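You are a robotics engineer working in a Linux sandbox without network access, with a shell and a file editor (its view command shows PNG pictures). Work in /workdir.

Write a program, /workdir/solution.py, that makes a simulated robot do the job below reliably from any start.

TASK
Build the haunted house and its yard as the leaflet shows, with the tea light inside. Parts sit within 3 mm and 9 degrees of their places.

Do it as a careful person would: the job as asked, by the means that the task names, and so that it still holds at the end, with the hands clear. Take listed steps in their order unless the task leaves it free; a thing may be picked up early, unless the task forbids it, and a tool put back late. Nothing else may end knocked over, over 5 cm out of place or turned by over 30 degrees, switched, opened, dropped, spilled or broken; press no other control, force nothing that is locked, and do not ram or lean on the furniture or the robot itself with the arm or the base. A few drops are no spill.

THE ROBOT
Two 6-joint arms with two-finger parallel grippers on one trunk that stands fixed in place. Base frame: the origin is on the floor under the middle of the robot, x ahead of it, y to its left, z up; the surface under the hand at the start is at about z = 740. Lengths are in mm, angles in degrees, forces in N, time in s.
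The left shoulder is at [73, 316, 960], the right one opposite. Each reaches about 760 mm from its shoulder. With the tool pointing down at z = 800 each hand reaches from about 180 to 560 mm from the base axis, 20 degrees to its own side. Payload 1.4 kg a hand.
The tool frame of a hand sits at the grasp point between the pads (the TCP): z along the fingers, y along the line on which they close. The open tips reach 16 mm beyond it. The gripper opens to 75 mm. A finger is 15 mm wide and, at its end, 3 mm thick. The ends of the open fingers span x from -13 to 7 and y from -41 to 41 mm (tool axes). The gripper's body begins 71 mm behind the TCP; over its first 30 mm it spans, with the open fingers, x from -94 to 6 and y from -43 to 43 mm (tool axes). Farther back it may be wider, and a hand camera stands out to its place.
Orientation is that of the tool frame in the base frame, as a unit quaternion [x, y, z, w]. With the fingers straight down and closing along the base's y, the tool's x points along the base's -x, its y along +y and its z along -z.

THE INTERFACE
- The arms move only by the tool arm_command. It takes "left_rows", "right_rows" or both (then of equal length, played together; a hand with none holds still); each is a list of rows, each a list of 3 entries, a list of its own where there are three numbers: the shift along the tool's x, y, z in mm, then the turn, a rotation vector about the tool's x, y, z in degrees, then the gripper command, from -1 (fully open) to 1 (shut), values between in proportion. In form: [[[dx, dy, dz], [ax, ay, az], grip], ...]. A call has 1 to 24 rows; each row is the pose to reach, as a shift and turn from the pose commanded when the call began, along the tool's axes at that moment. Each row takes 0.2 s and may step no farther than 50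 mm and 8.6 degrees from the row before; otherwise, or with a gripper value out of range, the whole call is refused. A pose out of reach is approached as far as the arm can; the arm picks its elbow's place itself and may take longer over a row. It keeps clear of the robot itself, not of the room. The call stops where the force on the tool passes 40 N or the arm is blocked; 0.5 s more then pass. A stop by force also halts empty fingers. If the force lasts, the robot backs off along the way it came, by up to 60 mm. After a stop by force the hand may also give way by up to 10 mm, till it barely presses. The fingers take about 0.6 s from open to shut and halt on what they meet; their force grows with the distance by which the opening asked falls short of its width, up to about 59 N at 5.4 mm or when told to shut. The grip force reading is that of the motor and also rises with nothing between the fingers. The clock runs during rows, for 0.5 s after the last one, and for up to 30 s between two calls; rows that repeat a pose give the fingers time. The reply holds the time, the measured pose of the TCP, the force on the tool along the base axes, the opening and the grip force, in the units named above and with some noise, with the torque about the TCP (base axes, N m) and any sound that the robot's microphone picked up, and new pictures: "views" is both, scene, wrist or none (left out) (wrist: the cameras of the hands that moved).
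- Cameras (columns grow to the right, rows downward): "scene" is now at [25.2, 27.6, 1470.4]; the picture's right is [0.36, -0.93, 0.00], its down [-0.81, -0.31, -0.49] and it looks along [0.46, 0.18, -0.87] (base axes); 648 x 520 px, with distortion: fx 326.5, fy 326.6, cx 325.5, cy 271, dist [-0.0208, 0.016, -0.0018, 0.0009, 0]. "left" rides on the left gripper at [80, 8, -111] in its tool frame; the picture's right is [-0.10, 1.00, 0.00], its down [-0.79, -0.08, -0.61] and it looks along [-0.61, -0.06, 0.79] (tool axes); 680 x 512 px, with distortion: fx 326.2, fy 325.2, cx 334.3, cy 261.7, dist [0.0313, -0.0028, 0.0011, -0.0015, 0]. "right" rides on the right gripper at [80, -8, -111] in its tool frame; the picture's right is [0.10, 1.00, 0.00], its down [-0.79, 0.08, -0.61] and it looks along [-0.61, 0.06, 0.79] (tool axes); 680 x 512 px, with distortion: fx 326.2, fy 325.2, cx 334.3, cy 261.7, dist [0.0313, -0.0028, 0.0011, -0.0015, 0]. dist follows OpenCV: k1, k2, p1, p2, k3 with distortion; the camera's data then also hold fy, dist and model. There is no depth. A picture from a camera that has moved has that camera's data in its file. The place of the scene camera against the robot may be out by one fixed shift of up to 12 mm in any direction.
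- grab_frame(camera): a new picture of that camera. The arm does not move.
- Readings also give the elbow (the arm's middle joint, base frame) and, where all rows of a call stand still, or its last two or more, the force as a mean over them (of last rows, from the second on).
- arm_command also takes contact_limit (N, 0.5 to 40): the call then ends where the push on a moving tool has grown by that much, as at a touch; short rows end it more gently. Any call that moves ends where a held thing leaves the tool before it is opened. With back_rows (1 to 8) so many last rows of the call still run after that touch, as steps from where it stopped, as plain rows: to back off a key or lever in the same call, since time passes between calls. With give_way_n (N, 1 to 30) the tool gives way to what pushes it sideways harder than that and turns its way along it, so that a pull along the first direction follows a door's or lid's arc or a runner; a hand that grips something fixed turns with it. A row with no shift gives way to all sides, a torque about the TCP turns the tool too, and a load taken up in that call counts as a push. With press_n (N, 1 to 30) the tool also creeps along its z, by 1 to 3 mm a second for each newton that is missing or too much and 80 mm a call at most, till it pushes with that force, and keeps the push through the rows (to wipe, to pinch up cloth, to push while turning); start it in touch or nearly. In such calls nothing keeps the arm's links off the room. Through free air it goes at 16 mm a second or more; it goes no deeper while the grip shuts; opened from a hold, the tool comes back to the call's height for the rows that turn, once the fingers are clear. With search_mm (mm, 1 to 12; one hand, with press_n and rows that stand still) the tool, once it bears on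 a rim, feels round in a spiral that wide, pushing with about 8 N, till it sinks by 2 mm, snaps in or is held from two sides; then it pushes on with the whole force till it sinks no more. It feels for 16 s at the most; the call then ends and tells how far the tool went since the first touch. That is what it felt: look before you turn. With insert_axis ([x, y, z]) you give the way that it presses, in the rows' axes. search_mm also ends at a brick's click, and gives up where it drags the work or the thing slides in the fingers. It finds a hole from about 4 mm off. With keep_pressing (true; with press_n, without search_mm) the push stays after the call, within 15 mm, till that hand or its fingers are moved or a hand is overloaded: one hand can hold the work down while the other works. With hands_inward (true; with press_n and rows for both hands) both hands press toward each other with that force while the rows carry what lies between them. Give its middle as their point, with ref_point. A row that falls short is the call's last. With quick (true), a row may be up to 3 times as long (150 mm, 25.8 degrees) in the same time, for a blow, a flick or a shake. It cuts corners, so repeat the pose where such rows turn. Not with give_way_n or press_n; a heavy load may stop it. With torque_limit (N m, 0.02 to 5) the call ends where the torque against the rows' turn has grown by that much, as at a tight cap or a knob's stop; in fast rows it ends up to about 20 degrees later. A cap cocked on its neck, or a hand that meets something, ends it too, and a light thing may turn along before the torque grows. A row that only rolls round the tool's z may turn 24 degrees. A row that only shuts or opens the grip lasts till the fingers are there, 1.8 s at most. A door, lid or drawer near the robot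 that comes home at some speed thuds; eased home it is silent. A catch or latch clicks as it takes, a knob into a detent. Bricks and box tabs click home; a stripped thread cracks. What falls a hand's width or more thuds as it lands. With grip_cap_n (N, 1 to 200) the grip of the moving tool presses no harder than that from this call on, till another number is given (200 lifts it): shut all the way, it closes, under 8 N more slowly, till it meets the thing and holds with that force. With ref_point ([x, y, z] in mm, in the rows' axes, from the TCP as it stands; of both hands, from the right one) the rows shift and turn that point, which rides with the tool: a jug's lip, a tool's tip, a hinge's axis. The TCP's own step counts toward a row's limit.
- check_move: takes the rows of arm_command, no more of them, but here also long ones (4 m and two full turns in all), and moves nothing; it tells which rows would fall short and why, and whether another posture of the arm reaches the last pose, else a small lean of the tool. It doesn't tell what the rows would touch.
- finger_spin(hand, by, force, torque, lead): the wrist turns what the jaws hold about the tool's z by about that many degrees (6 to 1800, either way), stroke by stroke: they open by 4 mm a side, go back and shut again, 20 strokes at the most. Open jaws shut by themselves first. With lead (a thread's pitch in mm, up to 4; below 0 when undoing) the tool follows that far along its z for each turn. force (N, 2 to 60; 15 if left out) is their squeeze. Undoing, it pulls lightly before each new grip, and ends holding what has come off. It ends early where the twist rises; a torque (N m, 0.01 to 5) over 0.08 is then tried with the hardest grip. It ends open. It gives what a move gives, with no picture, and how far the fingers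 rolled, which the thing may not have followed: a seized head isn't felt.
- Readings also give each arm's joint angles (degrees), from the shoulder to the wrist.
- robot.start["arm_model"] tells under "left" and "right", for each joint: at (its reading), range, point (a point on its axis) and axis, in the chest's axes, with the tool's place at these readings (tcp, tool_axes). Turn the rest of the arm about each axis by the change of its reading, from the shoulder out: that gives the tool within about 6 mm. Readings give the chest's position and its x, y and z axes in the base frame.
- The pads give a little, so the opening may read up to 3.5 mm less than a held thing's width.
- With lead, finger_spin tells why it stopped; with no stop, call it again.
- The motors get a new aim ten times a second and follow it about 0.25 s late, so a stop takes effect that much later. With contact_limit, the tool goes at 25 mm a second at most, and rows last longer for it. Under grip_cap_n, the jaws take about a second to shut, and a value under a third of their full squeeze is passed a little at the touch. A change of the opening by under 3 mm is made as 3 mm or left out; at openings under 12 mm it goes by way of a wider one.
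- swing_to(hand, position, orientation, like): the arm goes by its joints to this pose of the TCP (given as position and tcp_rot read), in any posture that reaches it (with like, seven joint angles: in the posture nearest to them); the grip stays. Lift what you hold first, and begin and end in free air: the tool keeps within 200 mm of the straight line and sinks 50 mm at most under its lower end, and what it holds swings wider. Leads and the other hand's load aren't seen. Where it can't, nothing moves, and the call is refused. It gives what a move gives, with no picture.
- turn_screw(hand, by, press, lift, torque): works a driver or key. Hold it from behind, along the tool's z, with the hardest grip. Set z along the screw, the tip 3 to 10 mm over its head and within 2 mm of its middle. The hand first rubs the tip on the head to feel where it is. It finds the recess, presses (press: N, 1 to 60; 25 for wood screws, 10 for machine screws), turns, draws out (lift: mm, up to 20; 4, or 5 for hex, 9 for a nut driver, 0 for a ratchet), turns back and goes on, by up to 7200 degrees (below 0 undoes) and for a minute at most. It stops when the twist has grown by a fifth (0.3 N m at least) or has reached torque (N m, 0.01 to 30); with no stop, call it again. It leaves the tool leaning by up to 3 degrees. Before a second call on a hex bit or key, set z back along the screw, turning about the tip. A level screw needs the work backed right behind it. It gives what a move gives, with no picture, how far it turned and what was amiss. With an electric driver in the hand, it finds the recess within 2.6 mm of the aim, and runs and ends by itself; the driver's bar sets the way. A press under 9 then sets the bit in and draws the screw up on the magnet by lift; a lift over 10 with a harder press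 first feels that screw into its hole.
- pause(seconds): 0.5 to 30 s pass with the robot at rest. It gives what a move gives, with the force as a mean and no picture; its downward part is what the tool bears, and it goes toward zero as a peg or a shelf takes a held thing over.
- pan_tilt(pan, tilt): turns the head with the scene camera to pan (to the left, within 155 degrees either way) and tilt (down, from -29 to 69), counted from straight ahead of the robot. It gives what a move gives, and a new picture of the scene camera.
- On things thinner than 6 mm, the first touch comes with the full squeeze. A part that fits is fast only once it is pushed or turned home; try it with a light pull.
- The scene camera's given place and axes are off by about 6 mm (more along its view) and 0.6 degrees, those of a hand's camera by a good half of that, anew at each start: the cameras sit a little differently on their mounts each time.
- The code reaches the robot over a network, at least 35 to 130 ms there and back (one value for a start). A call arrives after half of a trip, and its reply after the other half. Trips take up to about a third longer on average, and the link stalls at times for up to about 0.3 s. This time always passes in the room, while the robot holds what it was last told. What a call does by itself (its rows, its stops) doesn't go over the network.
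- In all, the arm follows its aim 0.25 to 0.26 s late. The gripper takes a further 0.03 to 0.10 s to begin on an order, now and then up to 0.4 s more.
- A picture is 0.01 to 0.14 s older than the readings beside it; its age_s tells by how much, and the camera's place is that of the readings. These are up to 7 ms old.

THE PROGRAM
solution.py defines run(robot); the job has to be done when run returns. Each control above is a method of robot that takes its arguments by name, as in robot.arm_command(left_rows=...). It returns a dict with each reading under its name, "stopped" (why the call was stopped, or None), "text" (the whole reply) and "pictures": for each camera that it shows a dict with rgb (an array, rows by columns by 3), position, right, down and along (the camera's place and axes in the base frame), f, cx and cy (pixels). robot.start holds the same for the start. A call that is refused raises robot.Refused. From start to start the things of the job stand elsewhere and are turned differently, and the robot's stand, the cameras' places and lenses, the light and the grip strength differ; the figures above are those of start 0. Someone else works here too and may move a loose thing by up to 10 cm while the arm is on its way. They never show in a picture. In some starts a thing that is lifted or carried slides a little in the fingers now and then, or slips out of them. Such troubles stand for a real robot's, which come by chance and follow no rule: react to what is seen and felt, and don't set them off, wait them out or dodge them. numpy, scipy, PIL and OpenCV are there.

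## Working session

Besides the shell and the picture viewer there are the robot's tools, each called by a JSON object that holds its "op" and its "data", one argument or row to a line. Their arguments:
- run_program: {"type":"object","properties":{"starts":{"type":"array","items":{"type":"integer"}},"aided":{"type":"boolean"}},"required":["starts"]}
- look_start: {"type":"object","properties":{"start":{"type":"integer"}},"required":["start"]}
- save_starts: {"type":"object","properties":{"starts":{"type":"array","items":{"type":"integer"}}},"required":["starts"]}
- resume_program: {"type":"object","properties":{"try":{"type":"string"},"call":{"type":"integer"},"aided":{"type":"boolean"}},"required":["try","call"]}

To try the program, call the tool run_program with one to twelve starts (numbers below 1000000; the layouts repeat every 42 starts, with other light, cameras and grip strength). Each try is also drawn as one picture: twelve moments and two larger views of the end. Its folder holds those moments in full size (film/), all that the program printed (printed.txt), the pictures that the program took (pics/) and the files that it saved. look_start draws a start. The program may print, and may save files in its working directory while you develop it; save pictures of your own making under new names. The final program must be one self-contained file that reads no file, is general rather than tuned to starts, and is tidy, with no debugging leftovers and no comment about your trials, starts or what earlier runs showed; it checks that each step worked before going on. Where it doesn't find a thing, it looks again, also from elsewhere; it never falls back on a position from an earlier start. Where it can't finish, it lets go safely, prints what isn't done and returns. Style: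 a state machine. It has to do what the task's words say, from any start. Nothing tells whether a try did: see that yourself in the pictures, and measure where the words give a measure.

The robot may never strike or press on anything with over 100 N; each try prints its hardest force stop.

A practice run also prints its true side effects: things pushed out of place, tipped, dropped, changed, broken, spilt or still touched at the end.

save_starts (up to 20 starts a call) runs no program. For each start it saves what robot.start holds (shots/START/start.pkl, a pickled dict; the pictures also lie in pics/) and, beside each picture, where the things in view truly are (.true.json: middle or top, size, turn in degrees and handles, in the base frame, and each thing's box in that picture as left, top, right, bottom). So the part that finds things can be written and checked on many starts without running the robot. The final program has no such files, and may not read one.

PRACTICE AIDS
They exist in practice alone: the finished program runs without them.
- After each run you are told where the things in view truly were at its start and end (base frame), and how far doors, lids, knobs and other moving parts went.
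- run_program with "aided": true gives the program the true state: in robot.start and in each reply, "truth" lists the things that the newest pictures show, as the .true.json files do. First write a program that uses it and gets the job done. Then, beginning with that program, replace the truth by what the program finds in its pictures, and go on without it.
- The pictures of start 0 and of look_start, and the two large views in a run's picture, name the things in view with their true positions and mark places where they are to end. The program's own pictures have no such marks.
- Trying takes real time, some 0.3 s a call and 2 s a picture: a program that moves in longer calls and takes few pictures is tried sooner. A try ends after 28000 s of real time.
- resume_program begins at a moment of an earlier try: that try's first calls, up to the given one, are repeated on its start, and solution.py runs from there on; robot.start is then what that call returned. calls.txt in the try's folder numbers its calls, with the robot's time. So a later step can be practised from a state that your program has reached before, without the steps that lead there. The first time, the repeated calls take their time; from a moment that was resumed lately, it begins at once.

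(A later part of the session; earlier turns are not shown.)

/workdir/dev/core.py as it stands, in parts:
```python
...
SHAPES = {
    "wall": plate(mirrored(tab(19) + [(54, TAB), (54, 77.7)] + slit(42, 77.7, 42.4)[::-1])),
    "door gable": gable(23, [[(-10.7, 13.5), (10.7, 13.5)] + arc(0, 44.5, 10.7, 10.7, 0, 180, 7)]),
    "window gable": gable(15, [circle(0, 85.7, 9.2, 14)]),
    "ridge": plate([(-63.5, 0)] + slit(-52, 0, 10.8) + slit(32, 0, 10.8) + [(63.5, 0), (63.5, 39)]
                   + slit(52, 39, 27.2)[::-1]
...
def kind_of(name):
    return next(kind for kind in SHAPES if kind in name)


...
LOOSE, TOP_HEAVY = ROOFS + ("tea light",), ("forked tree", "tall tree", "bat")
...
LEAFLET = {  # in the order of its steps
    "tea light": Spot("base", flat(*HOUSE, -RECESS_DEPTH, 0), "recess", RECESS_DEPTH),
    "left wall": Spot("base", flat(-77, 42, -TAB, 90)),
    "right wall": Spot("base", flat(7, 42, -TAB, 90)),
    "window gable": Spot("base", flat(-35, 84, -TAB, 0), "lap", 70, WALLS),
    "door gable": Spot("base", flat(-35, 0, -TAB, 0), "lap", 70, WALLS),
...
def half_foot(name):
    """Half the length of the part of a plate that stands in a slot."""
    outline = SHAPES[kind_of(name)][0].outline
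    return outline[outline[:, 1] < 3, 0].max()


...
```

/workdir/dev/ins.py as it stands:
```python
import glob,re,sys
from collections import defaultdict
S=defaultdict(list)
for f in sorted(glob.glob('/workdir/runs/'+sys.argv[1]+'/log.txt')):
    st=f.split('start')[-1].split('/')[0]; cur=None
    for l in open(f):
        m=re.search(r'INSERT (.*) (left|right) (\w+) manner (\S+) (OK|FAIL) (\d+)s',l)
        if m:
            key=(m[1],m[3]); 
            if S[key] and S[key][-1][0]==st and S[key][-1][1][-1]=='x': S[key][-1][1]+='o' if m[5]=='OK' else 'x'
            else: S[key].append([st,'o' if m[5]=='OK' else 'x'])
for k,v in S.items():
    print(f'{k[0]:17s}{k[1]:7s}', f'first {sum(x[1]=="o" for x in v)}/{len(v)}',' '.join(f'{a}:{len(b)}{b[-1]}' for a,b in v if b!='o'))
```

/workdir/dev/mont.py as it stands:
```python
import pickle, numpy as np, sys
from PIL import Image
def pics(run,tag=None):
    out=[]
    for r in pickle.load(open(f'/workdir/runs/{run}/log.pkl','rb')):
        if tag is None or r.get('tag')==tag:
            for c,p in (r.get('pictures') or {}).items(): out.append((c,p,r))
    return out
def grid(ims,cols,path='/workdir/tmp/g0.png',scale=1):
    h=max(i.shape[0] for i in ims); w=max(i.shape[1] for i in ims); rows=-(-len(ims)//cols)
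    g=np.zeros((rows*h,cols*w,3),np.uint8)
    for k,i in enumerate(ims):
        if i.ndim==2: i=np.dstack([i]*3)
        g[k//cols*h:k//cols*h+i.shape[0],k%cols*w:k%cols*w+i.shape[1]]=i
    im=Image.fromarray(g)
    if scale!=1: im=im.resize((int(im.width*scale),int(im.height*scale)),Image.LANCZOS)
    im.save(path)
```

```bash
cd /workdir/dev; cat src/60_planning.py
```

```text
# --------------------------------------------------------------------------
# Planning: which hand takes a piece, how, and whether it is set down on the way
# --------------------------------------------------------------------------

BACK_OFF, HOVER = 32.0, 13.0  # from a grasp along the fingers; over a joint
TAKING_GAP, LEAVING_GAP = 17.0, 9.5  # how much wider than the piece the jaws open
STOP_COST, SLIDE_COST, NO_WAY = 5.0, 4.0, 60.0
RACK_SHIFTS = [(x, y) for x in (-39, -22, 22, 39) for y in (-15, 0, 15)] + [(-32, 28), (-32, -28)]  # it stays near its place
LATER = 0.93  # what a step's cost counts for, against the step before it
OUTLIERS = block((-94, 6), (-46, 46), (-66,)) + block((95,), (-22, 22), (-105,)) + block((-80, -8), (-36, 36), (-170,))
LAY_BYS = [Spot(board, flat(x, y, 0, yaw), "flat", 0) for board, x, y, yaw in (
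    ("base", 55, -62, 90), ("base", 0, -62, 90), ("base", -55, -62, 90), ("base", 72, -50, 0), ("base", 72, 45, 0),
    ("right rack", -70, -70, 0), ("right rack", 0, -70, 0), ("right rack", 70, -70, 0))]


class NoWay(Trouble):
    """A piece cannot be moved as the boards now lie."""


def strain(margin, least, ample):
    """Cost of a small margin: nothing if it is ample, infinite below the least."""
    return np.where(margin < least, np.inf, 4 * np.clip((ample - margin) / (ample - least), 0, 1)**2)


def jaw_gap(grasp, taking):
    return min(grasp.width + (TAKING_GAP if taking else LEAVING_GAP), FULL_OPENING)


class Station:
    """One hand with one piece at one pose: what each grasp costs there.

    Each grasp may be used in a few manners: when taking, with the plate leaning by its play in the slot;
    when leaving, hooked in from either side.
    """

    def __init__(self, room, name, hand, spot, pose, taking):
        self.room, self.name, self.hand, self.spot, self.pose, self.taking = room, name, hand, spot, pose, taking
        self.grasps, self.board = GRASPS[kind_of(name)], room.poses.get(spot.board, np.eye(4))
        if taking:
            self.manners = (0.0, 2.5, -2.5) if spot.joint == "slot" else (0.0,)
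        else:
            self.manners = (0,) if spot.joint in ("lap", "flat") else (1, -1)
        self.tightness = np.full((len(self.grasps), len(self.manners)), np.nan)

    @cached_property
    def tools(self):
        """Tool poses in the room, by grasp, manner and moment."""
        grips, mouth, tools = np.array([grasp.pose for grasp in self.grasps]), shift(z=self.spot.stroke), []
        for manner in self.manners:
            seat = self.board @ self.pose @ turn(0, manner * self.taking)
            moments = [seat @ grips, seat @ grips @ shift(z=-BACK_OFF), seat @ mouth @ shift(z=HOVER) @ grips]
            if manner and not self.taking:
                edge, draw, lean = hooking(self.spot.joint, manner)
                moments += [seat @ mouth @ leaning(edge, lean, offset) @ grips
                            for offset in ((0, 0, -2), (0, -3 * draw, HOVER))]
            tools.append(np.stack(moments, 1))
        return np.stack(tools, 1)

    def reach_after(self, move):
        """Cost of the reach, by grasp and manner, if the board were moved so."""
        postures = self.room.belief.postures(self.hand, move @ self.tools)
        least = slack(postures).min(2)
        from_trunk = box_distance(apply(forward(self.hand, np.nan_to_num(postures)), OUTLIERS), ROBOT_BOXES[0]).min((2, 3))
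        return (strain(least, 1.0 if self.taking else 2.0, 9.0) + strain(from_trunk, 9, 26)
                + np.abs(self.manners) * self.taking * 0.6)

    @cached_property
    def reach(self):
        return self.reach_after(np.eye(4))

    def costs(self, move=None):
        """Cost of each grasp in its best manner; too low for those not yet measured."""
        reach = self.reach if move is None else self.reach_after(move)
        return (reach + np.where(np.isnan(self.tightness), 0, self.tightness)).min(1)

    def measure(self, index):
        """Work out how much room a grasp leaves round the hand and the arm."""
        if np.isnan(self.tightness[index, 0]):
            tools = self.tools[index]
            least = self.room.emptied().clearance(self.hand, tools.reshape(-1, 4, 4), jaw_gap(self.grasps[index], self.taking),
                                                  [self.name], alone=True).reshape(len(tools), -1).min(1)
            self.tightness[index] = strain(least, 0.4, 1.5) if self.spot.joint == "recess" else strain(least, 2.0, 9.0)

    def manner(self, index, failed=()):
        self.measure(index)
        return self.manners[(self.reach[index] + self.tightness[index] + 6 * np.isin(self.manners, failed)).argmin()]


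@dataclass
class Hop:
    """A piece is taken at one station and left at another."""
    cost: float
    index: int  # of the grasp
    start: Station
    end: Station


def best_hop(pairs, bar=NO_WAY, tried=()):
    """The cheapest hop between pairs of stations, each pair with an extra cost; rather not a grasp already tried."""
    def totals(start, end, extra):
        habit = [grasp.cost + 2.0 * tried.count((start.hand, i)) for i, grasp in enumerate(start.grasps)]
        return start.costs() + end.costs() + extra + habit

    pairs = [pair for pair in pairs if pair[0].hand == pair[1].hand and np.isfinite(pair[0].costs()).any()]
    table = np.array([totals(*pair) for pair in pairs] or [[np.inf]])
    while table.min() < bar:
        row, index = np.unravel_index(table.argmin(), table.shape)
        start, end, extra = pairs[row]
        end.measure(index)
        if np.isfinite(end.costs()[index]):
            start.measure(index)
        cost = totals(start, end, extra)[index]
        if cost <= table[row, index]:
            return Hop(cost, index, start, end)
        table[row, index] = cost
    return None


class Ways:
    """The ways to take a piece to its place: directly, or by setting it down once where it can be held anew."""

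    def __init__(self, room, spots, name):
        self.room, self.spots, self.name, source = room, spots, name, spots[name]
        source = replace(source, place=inv(room.poses.get(source.board, np.eye(4))) @ room.poses[name])
        self.source = self.stations(source, source.place, True)
        self.goal = [station for pose in poses_at(LEAFLET[name], name) for station in self.stations(LEAFLET[name], pose, False)]

    def stations(self, spot, pose, taking):
        return [Station(self.room, self.name, hand, spot, pose, taking) for hand in SIDE]

    def to_goal(self, starts):
        """A plate keeps the face that it showed in its rack to the front, if that comes cheap."""
        return [(start, end, 0.5 * (end.pose[:3, 0] @ end.spot.place[:3, 0] < 0)) for start in starts for end in self.goal]

    def stops(self):
        """Free spots where the piece can be set down for a while, those that both hands reach well first."""
        room, name = self.room, self.name
        taken = [spot for other, spot in self.spots.items() if other != name]
        spots = LAY_BYS if name in LOOSE else [
            spot for owner, spot in [*LEAFLET.items(), *STOCK.items()]
            if spot.joint == "slot" and spot is not LEAFLET[name] and spot not in taken and half_foot(owner) >= half_foot(name)]
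        for spot in sorted(spots, key=lambda spot: norm((room.poses[spot.board] @ spot.place)[:2, 3] - (330, 0))):
            for pose in poses_at(spot, name):
                skin = apply(room.poses[spot.board] @ pose, SKINS[kind_of(name)]) + (0, 0, 4)
                if room.distances(skin, [name, spot.board]).min() > 3:
                    yield spot, pose

    def by_stop(self, tried=(), bar=NO_WAY, onward=True):
        best = None
        for spot, pose in self.stops():
            first = best_hop(itertools.product(self.source, self.stations(spot, pose, False), [STOP_COST]), bar, tried)
            rest = first and onward and best_hop(self.to_goal(self.stations(spot, pose, True)), bar - first.cost)
            if rest or first and not onward:
                best = replace(first, cost=first.cost + (rest.cost if rest else 0))
                bar = best.cost - 1
                if bar < STOP_COST + 2.5:
                    break
        return best

    def best(self, tried=()):
        """The first hop of the best way, with the cost of the whole way; None if there is none."""
        direct = best_hop(self.to_goal(self.source), tried=tried)
        if direct and direct.cost < STOP_COST + 3 or not (self.served(self.source) and self.served(self.goal)):
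            return direct
        return self.by_stop(tried, direct.cost - 1 if direct else NO_WAY) or direct

    @staticmethod
    def served(stations):
        """Whether any grasp will do at one end of the way."""
        return best_hop((station, station, 0) for station in stations) is not None

    def estimate(self, moves):
        """A quick and hopeful guess of the cost, if some boards were moved."""
        def by_hand(stations):
            costs = [station.costs(moves.get(station.spot.board)) for station in stations]
            return np.reshape(costs, (-1, len(SIDE), len(costs[0]))).min(0)

        habit = np.array([grasp.cost for grasp in self.source[0].grasps])
        source, goal = by_hand(self.source) + habit, by_hand(self.goal)
        return min((source + goal).min(), STOP_COST + 2 + min(source.min(), NO_WAY) + min((goal + habit).min(), NO_WAY))


def footprint(name, pose):
    box = SHAPES[kind_of(name)][0].box
    return apply(pose, block(box[:, 0], box[:, 1], (0,)))[[0, 2, 3, 1], :2]


def apart(a, b):
    """The widest gap between two convex outlines along one of their sides' normals; negative if they overlap."""
    normals = unit(np.vstack([np.roll(outline, 1, 0) - outline for outline in (a, b)])) @ [[0, 1], [-1, 0]]
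    a, b = a @ normals.T, b @ normals.T
    return np.maximum(a.min(0) - b.max(0), b.min(0) - a.max(0)).max()


@dataclass
class Slide:
    """A board is drawn over the table to a new pose."""
    cost: float
    board: str
    goal: np.ndarray


class Planner:
    def __init__(self, belief, spots):
        self.belief, self.spots, self.slid, self.homes = belief, spots, Counter(), {}

    def next_hop(self, name, tried, aside=False):
        ways = Ways(Room(self.belief), self.spots, name)
        hop = ways.by_stop(tried, onward=False) if aside else ways.best(tried)
        if hop is None:
            raise NoWay(f"no way to move the {name}")
        return hop

    def end_for(self, hop, misfits):
        """Where a held piece goes, and in which manner.

        As planned if that is still in reach and has not failed twice; else to its place or to a stop.
        """
        ways, hand = Ways(Room(self.belief), self.spots, hop.end.name), hop.end.hand
        stops = (station for spot, pose in ways.stops() for station in ways.stations(spot, pose, False))
        for end in itertools.chain(ways.stations(hop.end.spot, hop.end.pose, False), ways.goal, stops):
            failed = [manner for spot, manner in misfits if spot is end.spot]
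            if end.hand == hand and len(failed) < 2:
                end.measure(hop.index)
                if np.isfinite(end.costs()[hop.index]):
                    return end, end.manner(hop.index, failed)
        return hop.end, hop.end.manner(hop.index)

    def in_the_way(self, name):
        """A loose thing that lies where this piece is to go, or None."""
        room = Room(self.belief)
        skin = apply(room.poses["base"] @ LEAFLET[name].place, SKINS[kind_of(name)])
        for other in (other for other in LOOSE if other != name and self.spots[other] is not LEAFLET[other]):
            if room.distances(skin + (0, 0, 15), [thing for thing in room.poses if thing != other]).min() < 8:
                return other
        return None

    def all_ways(self, room, todo):
        """The ways for the pieces still to do, each in the room as it will be at its turn."""
        spots, ways = self.spots, []
        for name in todo:
            ways.append(Ways(room, spots, name))
            room, spots = room.with_poses({name: room.poses["base"] @ LEAFLET[name].place}), spots | {name: LEAFLET[name]}
        return ways

    def passing(self, board, goal):
        """A board's outlines on its way to a pose."""
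        return [footprint(board, pose) for pose in ramp(self.belief.pose(board), goal, 3)]

    def swept(self, slide):
        """The loose things that a sliding board would meet."""
        lying = [name for name in LOOSE if self.spots[name].board != slide.board and slide.board != "right rack"]
        return [name for name in lying if min(apart(outline, footprint(name, self.belief.pose(name)))
                                              for outline in self.passing(slide.board, slide.goal)) < 6]

    def slides(self, board, origin, shifts, turns, front):
        """The slides on which a board neither meets another nor leaves the table; a rack keeps the base's way free."""
        here, slides = self.belief.pose(board), []
        others = [footprint(name, self.belief.pose(name)) for name in BOARDS if name != board]
        if board in RACKS and not self.slid["base"]:
            others += [footprint("base", shift(x) @ self.belief.pose("base")) for x in (-90, -180)]
        least = [min(6.0, apart(footprint(board, here), other)) - 0.1 for other in others]
        for (x, y), yaw in itertools.product(shifts, turns):
            slide = Slide(SLIDE_COST * (1 + 3 * self.slid[board]), board, flat(origin[0, 3] + x, origin[1, 3] + y, TOP, heading(origin) + yaw))
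            if slide.goal[0, 3] > front + 50 and all(apart(outline, other) > room for outline in self.passing(board, slide.goal)
                                                     for other, room in zip(others, least)):
                overhang, (distance, angle) = max(0.0, front + 110 - slide.goal[0, 3]), gap(here, slide.goal)
                slide.cost += STOP_COST * len(self.swept(slide)) + distance / 60 + angle / 20 + overhang / 15
                slides.append(slide)
        return slides

    def handle(self, slide):
        """The best way to hold a board all along a slide: by itself or by a plate that stands in it."""
        room, best = Room(self.belief), None
        rooms = room, room.moved(slide.board, slide.goal)
        handles = [name for name in self.belief.children(slide.board) if self.spots[name].joint == "slot" and name not in TOP_HEAVY]
        if slide.board == "base" and self.spots["tea light"] is not LEAFLET["tea light"]:
            handles = ["base"]
        for name in handles:
            spot = Spot(slide.board, inv(room.poses[slide.board]) @ room.poses[name], "flat", 0)
            pairs = [(*(Station(each, name, hand, spot, spot.place, True) for each in rooms), norm(spot.place[:2, 3]) / 60)
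                     for hand in SIDE]
            best = best_hop(pairs, best.cost if best else NO_WAY) or best
        return best

    def best_slide(self, slides, ways, costs, todo):
        """The slide that makes the rest of the job cheapest, its next steps above all; None if the board is best left."""
        weights = LATER ** np.arange(len(todo))
        room, best, bar, hardest = Room(self.belief), None, weights @ costs, np.argsort(-weights * costs)
        guesses = [slide.cost + sum(weights[i] * ways[i].estimate({slide.board: slide.goal @ inv(room.poses[slide.board])})
                                    for i in hardest[:7]) for slide in slides]
        judged = []
        for slide in (slides[i] for i in np.argsort(guesses)):
            if len(judged) == (3 if bar < 0.6 * NO_WAY else 8):
                break
            if any(gap(slide.goal, goal)[0] + 1.5 * gap(slide.goal, goal)[1] < 38 for goal in judged):
                continue
            if self.handle(slide):
                judged.append(slide.goal)
                total, after = slide.cost, self.all_ways(room.moved(slide.board, slide.goal), todo)
                for i in hardest:
                    total += weights[i] * self.cost(after[i]) if total < bar else 0
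                if total < bar:
                    best, bar = slide, total
        return best

    def cost(self, ways):
        hop = ways.best()
        return hop.cost if hop else NO_WAY * (3 - ways.served(ways.source) - ways.served(ways.goal))

    def arrangement(self, todo, front):
        """The next slide that is worth while, or None."""
        ways = self.all_ways(Room(self.belief), todo)
        costs = [self.cost(way) for way in ways]
        for rack in (rack for rack in RACKS if self.slid[rack] < 3):
            on_rack = self.belief.children(rack) + Room(self.belief).lying_on(rack)
            if any(way.name in on_rack and cost >= NO_WAY and not way.served(way.source) for way, cost in zip(ways, costs)):
                home = self.homes.setdefault(rack, self.belief.pose(rack))
                slide = self.best_slide(self.slides(rack, home, RACK_SHIFTS, range(-14, 15, 7), front), ways, costs, todo)
                if slide:
                    return slide
        if self.slid["base"] > 3 or max(costs) < 12 + 10 * self.slid["base"]:
            return None
        shifts = itertools.product(range(60, -220, -30), range(-60, 61, 20))
        return self.best_slide(self.slides("base", self.belief.pose("base"), shifts, range(-20, 21, 10), front), ways, costs, todo)
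```

```bash
cd /workdir/dev; ./lg 024_start186 1170 1215 -m -f | cut -c1-200 | head -120; ls /workdir; ls /workdir/tries 2>/dev/null | tail -15
```

```text
1683#1171 r left rack: ok sh 0.99 am 133 su 2 d [-0.8 -0.5 0.1 -0.0 0.0 0.1]
1683#1171 l left rack: ok sh 0.66 am 238 su 2 d [1.5 -1.7 -2.4 -0.2 -0.6 0.2]
1683#1171 r forked tree: ok sh 0.98 am 50 su 1 d [-0.0 0.0 -0.1 0.2 -0.5 -0.1]
1683#1171 l forked tree: NO sh 0.49 am 46 su 4 d [0.2 -0.0 0.4 0.4 0.2 -0.1]
1683#1171 GLANCE hook forked tree aim [0.0 -2.0] read [2.5 1.0 -2.7] seen [0.9 -0.6 -1.4] state [0.9 0.5 7.2 17.7 -0.5 -0.2]
1683#1171 INSERT forked tree left slot manner -1 FAIL 16s
1685#1172 l slide<risex4 w 3.2 state [2.0 -0.7 21.3 17.5 -0.5 0.2] edge [2.0 0.6 12.7]
1685#1172 drawn forked tree True shortfall -0.2
1686#1173 l slide<back_outx2 w 3.2 state [2.0 -0.3 19.9 15.9 0.0 -0.6] edge [2.0 0.2 11.3]
1686#1174 r left rack: ok sh 0.98 am 149 su 1 d [0.4 0.2 0.2 -0.0 0.0 -0.1]
1686#1174 r forked tree: ok sh 0.96 am 59 su 0 d [0.2 0.1 -0.0 0.0 -0.4 -0.0]
1686#1175 l left rack: ok sh 0.68 am 257 su 1 d [0.2 -0.1 -0.4 -0.0 -0.1 0.0]
1686#1175 l forked tree: ok sh 0.54 am 50 su 1 d [-0.3 -0.0 -0.1 -0.0 0.0 0.0]
1689#1176 l slide<hoverx2 w 3.2 state [-0.4 -0.4 11.0 16.0 -0.1 -0.1] edge [-0.4 0.3 2.4]
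1690#1177 l slide<settlex2 w 3.2 state [-0.7 -0.6 10.4 15.8 -0.1 -0.1] edge [-0.7 0.5 1.9]
1691#1178 l slide<settlex2 w 3.2 state [0.4 -0.3 10.0 15.8 -0.1 -0.1] edge [0.4 0.3 1.5]
1692#1179 l slide<settlex2 w 3.2 state [0.2 0.7 11.6 15.7 0.0 -0.0] edge [0.2 -0.8 3.1]
1693#1180 l slide<landx4 w 3.2 state [-0.6 0.8 7.0 16.0 0.1 0.1] edge [-0.6 -0.9 -1.6]
1693#1182 r left rack: ok sh 0.99 am 138 su 0 d [-0.1 -0.4 0.1 -0.0 0.0 0.0]
1693#1182 l left rack: ok sh 0.62 am 234 su 1 d [-0.3 0.1 -0.1 0.1 -0.1 0.2]
1693#1182 r forked tree: ok sh 0.96 am 52 su 0 d [-0.0 -0.0 0.0 -0.1 -0.1 -0.1]
1693#1182 l forked tree: NO sh 0.48 am 40 su 4 d [0.2 0.1 0.4 0.4 0.3 0.3]
1693#1182 GLANCE land forked tree aim [0.0 -2.0] read [-0.5 -1.2 -1.6] seen [-0.5 -0.7 -1.5] state [-0.5 0.7 7.0 15.7 0.1 -0.3]
1697#1183 l follow<hookx10 w 3.2 state [0.1 -0.1 6.0 16.5 -0.2 0.3] edge [0.1 -0.0 -2.6]
1697#1185 r left rack: ok sh 0.99 am 136 su 0 d [0.1 -0.3 0.0 -0.0 0.0 -0.0]
1697#1185 l left rack: ok sh 0.64 am 240 su 2 d [-0.2 -0.7 -0.9 0.1 -0.3 0.3]
1697#1185 r forked tree: ok sh 0.99 am 53 su 0 d [-0.2 0.3 0.3 0.2 -0.1 -0.1]
1697#1185 l forked tree: NO sh 0.43 am 36 su 4 d [0.3 -0.0 0.5 0.3 0.3 0.2]
1697#1185 GLANCE hook forked tree aim [0.0 -2.0] read [0.1 -0.3 -2.6] seen [-0.2 -0.9 -1.7] state [-0.2 0.8 6.9 16.6 0.0 -0.2]
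1701#1186 l follow<rightx12 w 3.2 state [1.9 0.5 -0.4 0.4 0.0 -0.3] edge [1.9 -0.5 -8.4]
1701#1188 r left rack: ok sh 0.99 am 145 su 0 d [-0.1 -0.1 0.0 -0.0 0.0 0.0]
1701#1188 l left rack: ok sh 0.60 am 208 su 1 d [-0.2 -0.2 -0.8 0.0 -0.1 0.3]
1701#1188 r forked tree: ok sh 0.89 am 53 su 0 d [-0.1 -0.2 0.2 -0.3 0.1 -0.0]
1701#1188 l forked tree: NO sh 0.49 am 39 su 1 d [-0.2 0.3 0.0 0.5 0.3 0.0]
1701#1188 GLANCE press_home forked tree aim [0.0 -2.0] read [1.9 -0.6 -8.4] seen [1.6 -0.0 -7.5] state [1.6 0.0 0.5 0.0 0.2 -0.6]
1701#1188 INSERT forked tree left slot manner -1 OK 15s
1703#1189 l relax<let_gox2 w 3.2 state [1.4 1.7 0.4 0.7 0.2 -0.4] edge [1.4 -1.7 -7.6]
1704#1190 l jaws<let_gox2 w 13.1 state [1.8 1.6 0.3 0.7 0.2 -0.4] edge [1.8 -1.6 -7.7]
1707#1191 l slide<withdrawx10 w 13.1
1707#1191 CHECK forked tree cpu 477
1707#1192 r left rack: ok sh 0.92 am 205 su 0 d [-0.0 -0.1 -0.0 -0.0 0.0 -0.0]
1707#1192 r forked tree: NO sh 0.20 am 29 su 1 d [1.3 0.4 0.0 -0.3 1.6 -0.1]
1707#1192 offset forked tree [inf inf]
1707#1193 l left rack: ok sh 0.82 am 256 su 5 d [-0.8 1.4 0.5 0.1 0.1 0.1]
1707#1193 l forked tree: ok sh 0.68 am 72 su 10 d [-1.3 0.4 -2.0 0.1 -7.3 0.1]
1707#1193 offset forked tree [9.3 7.3]
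1711#1194 l travel<gox8 w 13.1
1711#1195 l left rack: ok sh 0.76 am 223 su 1 d [0.6 0.3 0.4 0.1 -0.1 0.0]
1711#1195 l forked tree: NO sh 0.32 am 35 su 35 d [-2.1 4.0 -4.1 2.9 -10.7 4.6]
1711#1195 offset forked tree [inf inf]
1711#1195 PRINT check: the forked tree does not sit in its place
1711#1195 RECOVER forked tree cpu 479
1711#1195 CALIBRATE forked tree cpu 479
1711#1195 PLAN forked tree cpu 479
1711#1195 hop left gravestone right grasp 14 cost 11.3 to stop base [-70.0 -96.0]
1711#1195 PICK left gravestone cpu 485
1725#1196 r travel<gox24 w 21.1
1725#1197 r right rack: ok sh 0.93 am 524 su 11 d [0.1 0.6 1.0 0.0 -0.0 0.3]
1725#1197 r left gravestone: ok sh 0.87 am 49 su 1 d [-0.4 0.0 -0.1 -0.1 -0.0 0.1]
1727#1198 r slide<take_holdx6 w 21.1
1727#1199 r right rack: ok sh 0.92 am 428 su 6 d [-0.3 -0.1 0.6 -0.1 -0.0 0.2]
1727#1199 r left gravestone: ok sh 0.83 am 57 su 1 d [-0.2 0.0 -0.2 -0.0 -0.0 0.0]
1729#1200 r slide<settlex2 w 21.1
1730#1201 r slide<settlex2 w 21.1
1731#1202 r jaws<take_holdx2 w 2.9
1733#1203 r slide<risex5 w 2.9
1733#1203 drawn left gravestone True shortfall 1.4
1733#1203 CARRY left gravestone cpu 488
1737#1204 r travel<gox18 w 2.9
1737#1204 FIT left gravestone cpu 488
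1742#1205 l travel<post_watcherx15 w 13.1
1742#1206 l base: ok sh 0.60 am 406 su 4 d [-0.1 2.9 -0.1 0.1 -0.1 0.2]
1742#1206 l left gravestone: ok sh 0.56 am 28 su 0 d [0.9 -0.1 0.3 -0.1 -0.8 0.0]
1742#1207 r base: ok sh 0.78 am 774 su 2 d [0.5 0.6 0.5 0.1 -0.1 -0.1]
1742#1207 r left gravestone: ok sh 0.88 am 36 su 1 d [-0.2 -0.1 -0.2 -0.2 0.0 -0.0]
1745#1208 r slide<hoverx2 w 2.9 state [-0.7 0.6 11.2 15.9 -0.1 0.2] edge [-0.7 -0.6 2.9]
1746#1209 r slide<settlex2 w 2.9 state [-1.1 1.0 10.4 15.8 0.1 -0.4] edge [-1.1 -1.1 2.2]
1748#1210 r slide<landx4 w 2.9 state [-0.1 2.2 8.1 15.9 0.1 0.1] edge [-0.1 -2.3 -0.1]
1748#1212 l base: ok sh 0.59 am 378 su 1 d [0.1 -0.2 0.1 -0.0 -0.0 0.1]
1748#1212 r base: ok sh 0.78 am 705 su 1 d [0.3 0.3 0.4 -0.0 -0.0 -0.2]
1748#1212 l left gravestone: ok sh 0.57 am 27 su 0 d [-0.2 0.0 -0.1 -0.0 0.3 0.0]
1748#1212 r left gravestone: ok sh 0.78 am 29 su 0 d [0.1 -0.1 -0.0 -0.1 -0.0 -0.0]
1748#1212 GLANCE land left gravestone aim [0.0 -2.0] read [-0.3 -2.5 -0.2] seen [-0.4 -2.0 -0.7] state [-0.4 1.9 7.6 15.7 0.4 0.3]
1752#1213 r follow<hookx10 w 2.9 state [-0.4 -0.3 7.3 15.2 0.1 0.4] edge [-0.4 0.2 -0.9]
1752#1215 l base: ok sh 0.60 am 388 su 0 d [0.1 0.0 0.1 -0.0 -0.0 0.0]
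1752#1215 r base: ok sh 0.80 am 695 su 1 d [0.1 -0.6 -0.3 -0.3 -0.0 -0.1]
1752#1215 l left gravestone: ok sh 0.58 am 28 su 1 d [-0.3 0.4 -0.3 0.3 0.3 -0.0]
1752#1215 r left gravestone: ok sh 0.86 am 32 su 0 d [0.1 0.0 0.0 0.0 0.0 0.1]
1752#1215 GLANCE hook left gravestone aim [0.0 -2.0] read [-0.5 0.2 -1.0] seen [-0.5 -0.6 -1.2] state [-0.5 0.6 7.0 15.8 0.4 0.7]
dev
pics
runs
shots
solution.py
start0
tmp
```

```bash
cd /workdir/dev; python3 show.py 024_start186 1187 1188 1192 1193 2>&1 | tail -3; ./lg 024_start186 1120 1170 -m | grep -E "hop|PICK|take_hold|drawn" | head; ls ../runs | tail -14
```

```text
1626#1130 drawn forked tree True shortfall -0.0
1646#1149 drawn forked tree True shortfall 0.6
022_start164
023_start150
024_start170
024_start182
024_start186
024_start191
024_start194
024_start196
024_start197
024_start198
024_start199
024_start200
024_start201
024_start208
```

View /workdir/tmp/g0.png

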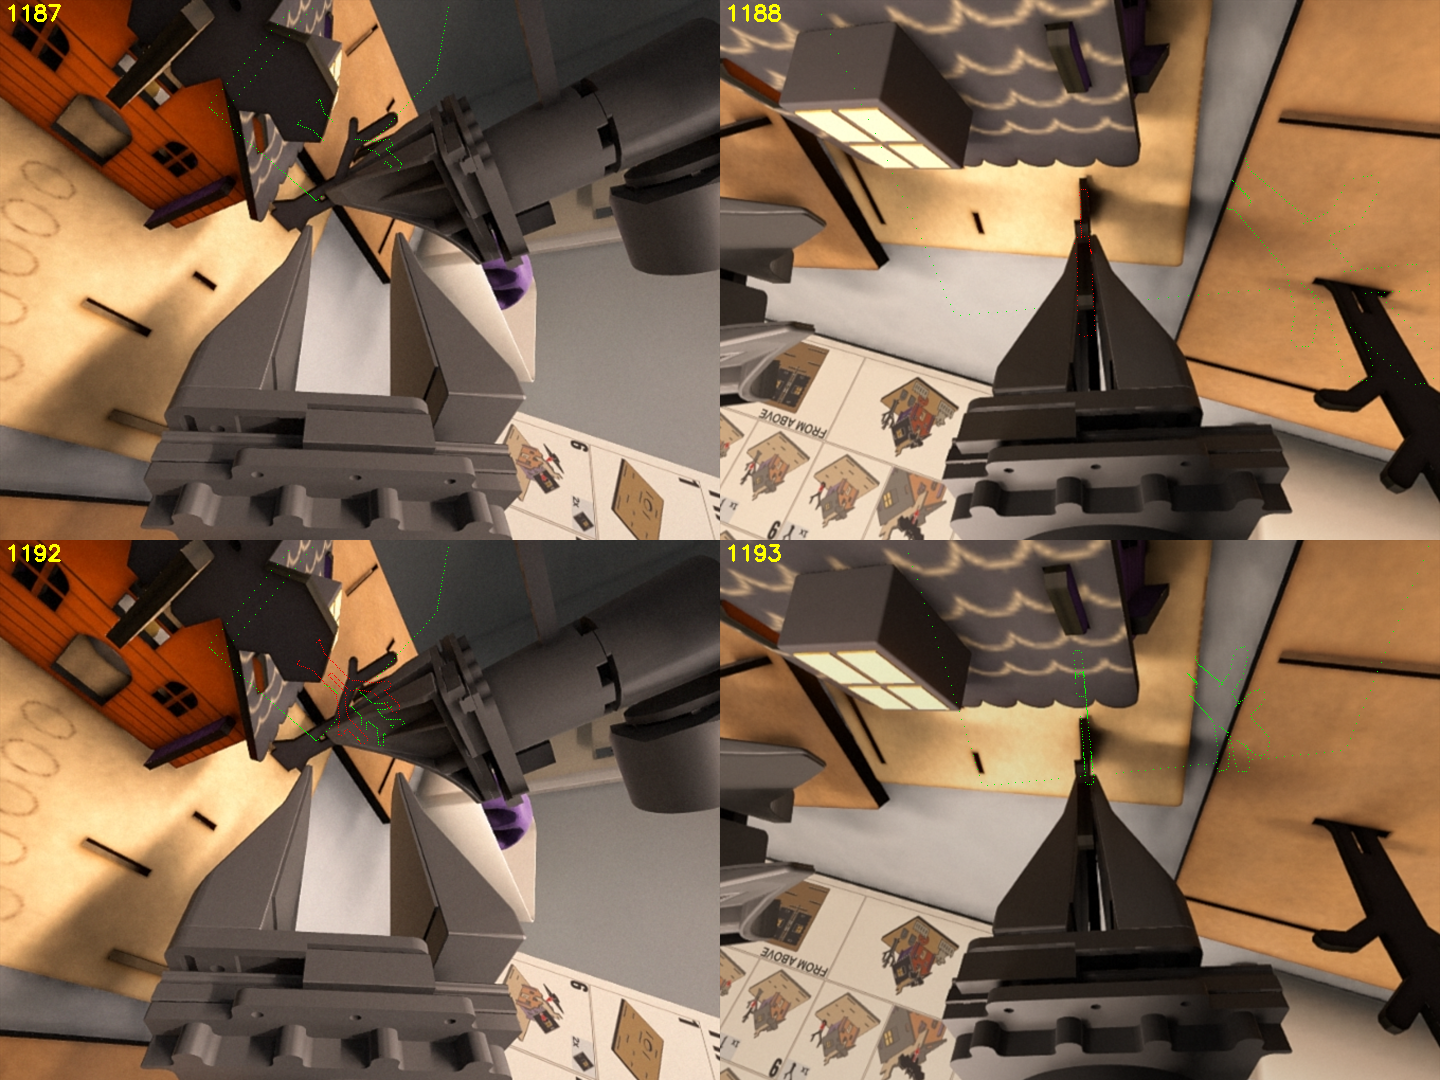

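```bash
cd /workdir/dev; cat show.py; ls ../runs/024_start186/pics | grep png | sed 's/_.*//' | sort -n | awk 'NR%60==1' | tr '\n' ' '; ls ../runs/024_start186/pics | grep -E '^11[89]' | tr '\n' ' '; sed -n 1180,1196p ../runs/024_start186/calls.txt | cut -c1-150
```

```text
"""show.py RUN_DIR_PREFIX n[:x,y,w] ... : the program's pictures with the fitted edges"""
import sys,cv2,glob,pickle,re,numpy as np
from mont import grid
run=sorted(glob.glob(f'/workdir/runs/{sys.argv[1]}'))[-1]
calls=[l.split() for l in open(run+'/calls.txt')]
pics=sorted(glob.glob(run+'/pics/*.png'))
ims=[]
for a in sys.argv[2:]:
    if '=' in a: continue
    n,*crop=a.split(':'); n=int(n)
    try: cam,marks=pickle.load(open(f'{run}/fit_{n:04d}.pkl','rb'))
    except FileNotFoundError: marks=[]
    f=[p for p in pics if not p.split('/')[-1].startswith('000')][[int(c[0]) for c in calls if c[-1] in('grab_frame','pan_tilt')].index(n)]
    im=cv2.imread(f)[...,::-1]
    if crop and crop[0]=='a' or (crop and crop[0][0].isalpha()):
        P=np.concatenate([m[0] for m in marks if crop[0]=='a' or crop[0] in m[2]]); c=(P.min(0)+P.max(0))/2; w=int(max(np.ptp(P[:,0]),np.ptp(P[:,1])*4/3)*1.3+70); x,y=int(c[0]-w/2),int(c[1]-w*3/8)
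    elif crop: x,y,w=map(int,crop[0].split(','))
    else: x,y,w=0,0,680
    k=720/w; im=cv2.warpAffine(im,np.array([[k,0,-x*k+(k-1)/2],[0,k,-y*k+(k-1)/2]]),(720,540),flags=cv2.INTER_CUBIC)
    if 'plain=1' not in sys.argv:
      for px,ok,label in marks:
        for u,v in ((px-(x,y))*k+(k-1)/2).round().astype(int):
            if 0<=u<719 and 0<=v<539: im[v:v+2-(k<1.5),u:u+2-(k<1.5)]=(0,255,0) if ok else (255,0,0)
    cv2.putText(im,str(n),(5,20),0,0.7,(255,255,0),2); ims.append(im)
grid(ims,2 if 1<len(ims)<5 else min(3,len(ims)),scale=1 if len(ims)<5 else 0.72)
000 164 305 418 622 756 875 996 1115 1241 1388 1541 1180_right.json 1180_right.png 1181_left.json 1181_left.png 1183_right.json 1183_right.png 1184_left.json 1184_left.png 1187_right.json 1187_right.png 1188_left.json 1188_left.png 1192_right.json 1192_right.png 1193_left.json 1193_left.png 1195_right.json 1195_right.png 1196_left.json 1196_left.png 1198_right.json 1198_right.png 1199_left.json 1199_left.png 1180 1693.0 s arm_command
1181 1693.1 s grab_frame
1182 1693.2 s grab_frame
1183 1696.7 s arm_command
1184 1696.7 s grab_frame
1185 1696.8 s grab_frame
1186 1700.9 s arm_command
1187 1700.9 s grab_frame
1188 1701.0 s grab_frame
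1189 1702.9 s arm_command
1190 1704.1 s arm_command
1191 1707.2 s arm_command
1192 1707.2 s grab_frame
1193 1707.8 s grab_frame
1194 1711.0 s arm_command
1195 1711.0 s grab_frame
1196 1725.1 s arm_command
```

```bash
cd /workdir/dev; sed -i "s#^pics=sorted(glob.glob(run+'/pics/\*.png'))#pics=sorted(glob.glob(run+'/pics/*.png'),key=lambda p:int(p.split('/')[-1].split('_')[0]))#" show.py; python3 show.py 024_start186 1187 1188 1192 1193 2>&1 | tail -3
```

```text
(no output)
```

View /workdir/tmp/g0.png

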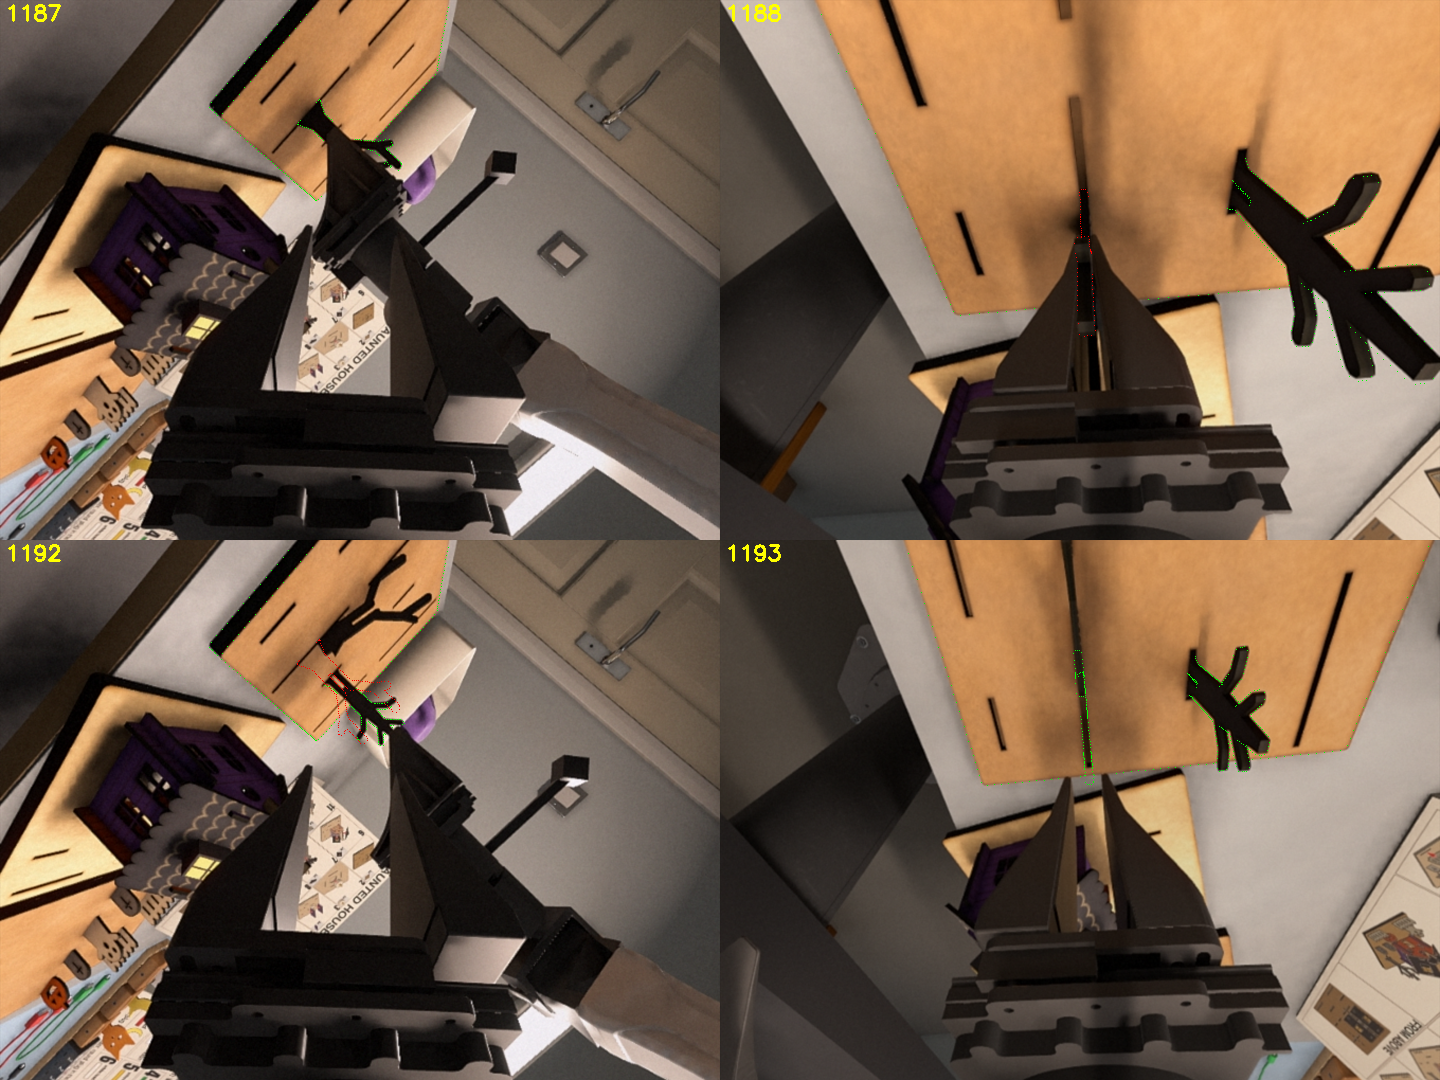

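```bash
cd /workdir/dev; python3 - <<'E'
from load import *
for n in LEAFLET:
    if n not in LOOSE:
        o=SHAPES[kind_of(n)][0].outline
        print(n, round(half_foot(n),1), 'height',round(o[:,1].max(),1),'width',o[:,0].min().round(1),o[:,0].max().round(1))
E
for r in 020 021 022 024; do echo == $r; python3 ins.py "${r}_*"; done; diff <(sed -n '/def land/,/def lower/p' src_bak_022/70_skills.py) <(sed -n '/def land/,/def lower/p' src/70_skills.py); grep -h "to stop" ../runs/02[0-4]_*/log.txt | awk '{print $4,$5,$(NF-3),$(NF-2),$(NF-1),$NF}' | sort | uniq -c | sort -rn | head -40
```

```text
left wall 19.0 height 77.7 width -54.0 54.0
right wall 19.0 height 77.7 width -54.0 54.0
window gable 15.0 height 122.7 width -54.0 54.0
door gable 23.0 height 122.7 width -54.0 54.0
ridge 63.5 height 63.0 width -63.5 63.5
bat 8.3 height 42.0 width -36.8 36.8
forked tree 10.0 height 111.0 width -34.3 34.3
tall tree 16.5 height 122.0 width -32.0 32.0
left gravestone 7.5 height 47.7 width -13.5 13.5
right gravestone 7.5 height 47.7 width -13.5 13.5
pumpkin 15.7 height 52.0 width -25.0 25.0
ghost 12.0 height 66.0 width -26.0 26.0
left fence 27.2 height 46.7 width -36.5 36.5
right fence 27.2 height 46.7 width -36.5 36.5
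== 020
== 021
tea light        flat    first 3/3 
tea light        recess  first 7/10 10:8x 22:4x 9:3o
left wall        slot    first 7/8 8:2o
right wall       slot    first 6/6 
== 022
tea light        recess  first 12/12 
left wall        slot    first 12/12 
right wall       slot    first 12/12 
window gable     lap     first 12/12 
door gable       lap     first 12/12 
ridge            lap     first 12/12 
left roof board  pegs    first 5/10 136:2o 137:6o 139:4o 151:5o 164:2o
right roof board pegs    first 6/11 136:6o 137:2o 139:4o 140:3o 150:15o
bat              lap     first 12/12 
forked tree      slot    first 13/17 131:7o 140:6x 153:3o 159:24x
tall tree        lap     first 9/10 131:3o
left gravestone  slot    first 8/10 136:3o 151:2o
right gravestone slot    first 9/9 
pumpkin          slot    first 12/12 
ghost            slot    first 6/10 126:6x 139:3x 151:3o 153:2o
tea light        flat    first 1/1 
window gable     slot    first 1/1 
left roof board  flat    first 4/4 
left fence       slot    first 4/5 136:2o
right roof board flat    first 5/5 
right fence      slot    first 1/2 164:2o
== 024
tea light        recess  first 12/12 
left wall        slot    first 7/13 170:2o 186:7o 191:4o 196:4o 197:3o 201:2o
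right wall       slot    first 11/13 186:7o 191:6o
window gable     slot    first 1/3 170:22o 197:3o
window gable     lap     first 11/12 194:1x
door gable       lap     first 9/10 197:2o
ridge            lap     first 10/10 
left roof board  pegs    first 9/10 198:3o
right roof board pegs    first 10/10 
bat              lap     first 10/10 
forked tree      slot    first 8/24 182:16o 186:14o 186:14o 196:2o 197:7o 198:13o 199:7o 199:13o 199:2o 200:6o 200:19o 200:12o 201:13o 201:10o 201:18x 208:7o
tall tree        lap     first 7/7 
left gravestone  slot    first 6/13 186:2o 196:7o 196:12o 196:8o 198:4o 199:5o 200:3o
right gravestone slot    first 7/10 170:4o 196:10o 198:2o
pumpkin          slot    first 11/12 197:10o
ghost            slot    first 9/18 170:4o 182:4o 196:3o 196:2o 199:2o 200:8o 208:2o 208:7o 208:20o
left fence       slot    first 2/8 182:2o 197:6o 198:2o 199:2o 200:4o 208:6x
right fence      slot    first 1/10 170:7o 170:2o 186:3x 197:7o 197:3o 198:7o 198:7o 198:2o 199:2o
left roof board  flat    first 4/4 
right roof board flat    first 3/3 
tea light        flat    first 3/3 
ridge            slot    first 1/1 
2c2
<         """Set the leading edge down in the joint's mouth. Where it is seen to have missed, lift it and aim off."""
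---
>         """Set the leading edge down in the joint's mouth; gives its height. If it misses, lift it and aim off."""
5c5
<             self.arms.slide(self.side, self.tool(self.leaning(*self.aim, -3)), step=2.5)
---
>             self.arms.slide(self.side, self.tool(self.leaning(*self.aim, -2.7)), step=2.5)
7,8c7,8
<             if abs(along) < 1.35 and -4 < across < -0.3 and height < 1.2 or height < -0.8 and abs(along) < 2.5 and across < 1:
<                 return True
---
>             if abs(along) < 1.35 and -3.7 < across < -0.3 and height < 1.0 or height < SUNK and abs(along) < 2.5 and across < 1.5:
>                 return height
10,11c10,11
<             self.aim = np.clip(self.aim - 0.75 * ((along, across) - LANDING - 0.55 * lag), LANDING - 4, LANDING + 4)
<         return False
---
>             self.aim = np.clip(self.aim - 0.75 * ((along, across) - LANDING - 0.4 * lag), LANDING - 4.5, LANDING + 4.5)
>         return None
13,24c13,30
<     def hook(self):
<         """Draw the leading edge against the joint's far wall, and right the piece there; tells whether it has sunk in."""
<         pull, landed = np.array([0, 1.3 * self.draw, 0]), self.leading(self.state())[2]
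<         drawn = self.push(self.leaning(*self.aim, 0), 0, pull, self.edge, self.arms.aims[self.side])
<         self.follow((drawn, 4), (drawn, 1), (self.push(self.leaning(0, 0.3, -2), 2.2, pull, self.edge), 2),
<                     (self.push(self.leaning(0, 0.3, -4, 3.0), 2.7, pull / 2, self.edge), 6))
<         for sideways in (1.2, 0):
<             if self.leading(self.state())[2] < min(landed - 2.2, -3) or self.leading(self.glance())[2] < -2.5:
<                 return True
<             if sideways:
<                 self.wiggle(self.leaning(0, 0, -3, 2.0), 2.7, sideways)
<         return False
---
>     def hook(self, height):
>         """Draw the leading edge, lightly pressed, against the joint's far wall; tells whether it has sunk in there."""
>         down, onward = (0, 0, -3), (0, 3, 1.5)
>         for pull in (1.2, 2.0, 2.8):
>             if height < SUNK:
>                 break
>             before, drawn = self.leading(self.state())[2], self.bear(2.5, 1.1, pull, onward)
>             self.follow((self.bear(0, 1.2, 0, down), 2), (drawn, 4), (drawn, 1), (self.bear(2.5, 2.6, pull / 2, down), 3))
>             along, across, height = (0, 0, -3) if self.leading(self.state())[2] < before - 2.2 else self.leading(self.glance())
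>             if abs(along) > 2.5 or across > 3:
>                 return False
>         return height < SUNK
> 
>     def right(self):
>         """Turn the piece upright about its leading edge."""
>         pull = np.array([0, 1.3 * self.draw, 0])
>         self.follow((self.push(self.leaning(0, 0.3, -2.5), 2.2, pull, self.edge), 2),
>                     (self.push(self.leaning(0, 0.3, -4, 3.0), 2.7, pull / 2, self.edge), 6), (self.push(np.eye(4), self.press), 4))
     14 forked tree stop base [70.0 -96.0]
      9 pumpkin right stop base [70.0 -96.0]
      7 tea light stop base [55.0 -62.0]
      5 left roof stop base [55.0 -62.0]
      5 left roof stop base [0.0 -62.0]
      5 ghost right stop base [70.0 -96.0]
      4 ghost right stop base [-70.0 -96.0]
      3 tea light right rack [-70.0 -70.0]
      3 right roof stop base [55.0 -62.0]
      3 right roof stop base [-55.0 -62.0]
      3 forked tree stop base [22.0 -58.0]
      2 window gable stop base [70.0 -96.0]
      2 window gable left rack [68.0 -55.0]
      2 left roof stop base [-55.0 -62.0]
      2 left gravestone stop base [-70.0 -96.0]
      2 ghost left stop base [-70.0 -96.0]
      1 right roof stop base [72.0 -50.0]
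      1 right roof stop base [0.0 -62.0]
      1 right gravestone stop base [70.0 -96.0]
      1 right gravestone stop base [-70.0 -96.0]
      1 ridge left left rack [-54.3 -120.0]
      1 forked tree stop base [-70.0 -96.0]
```

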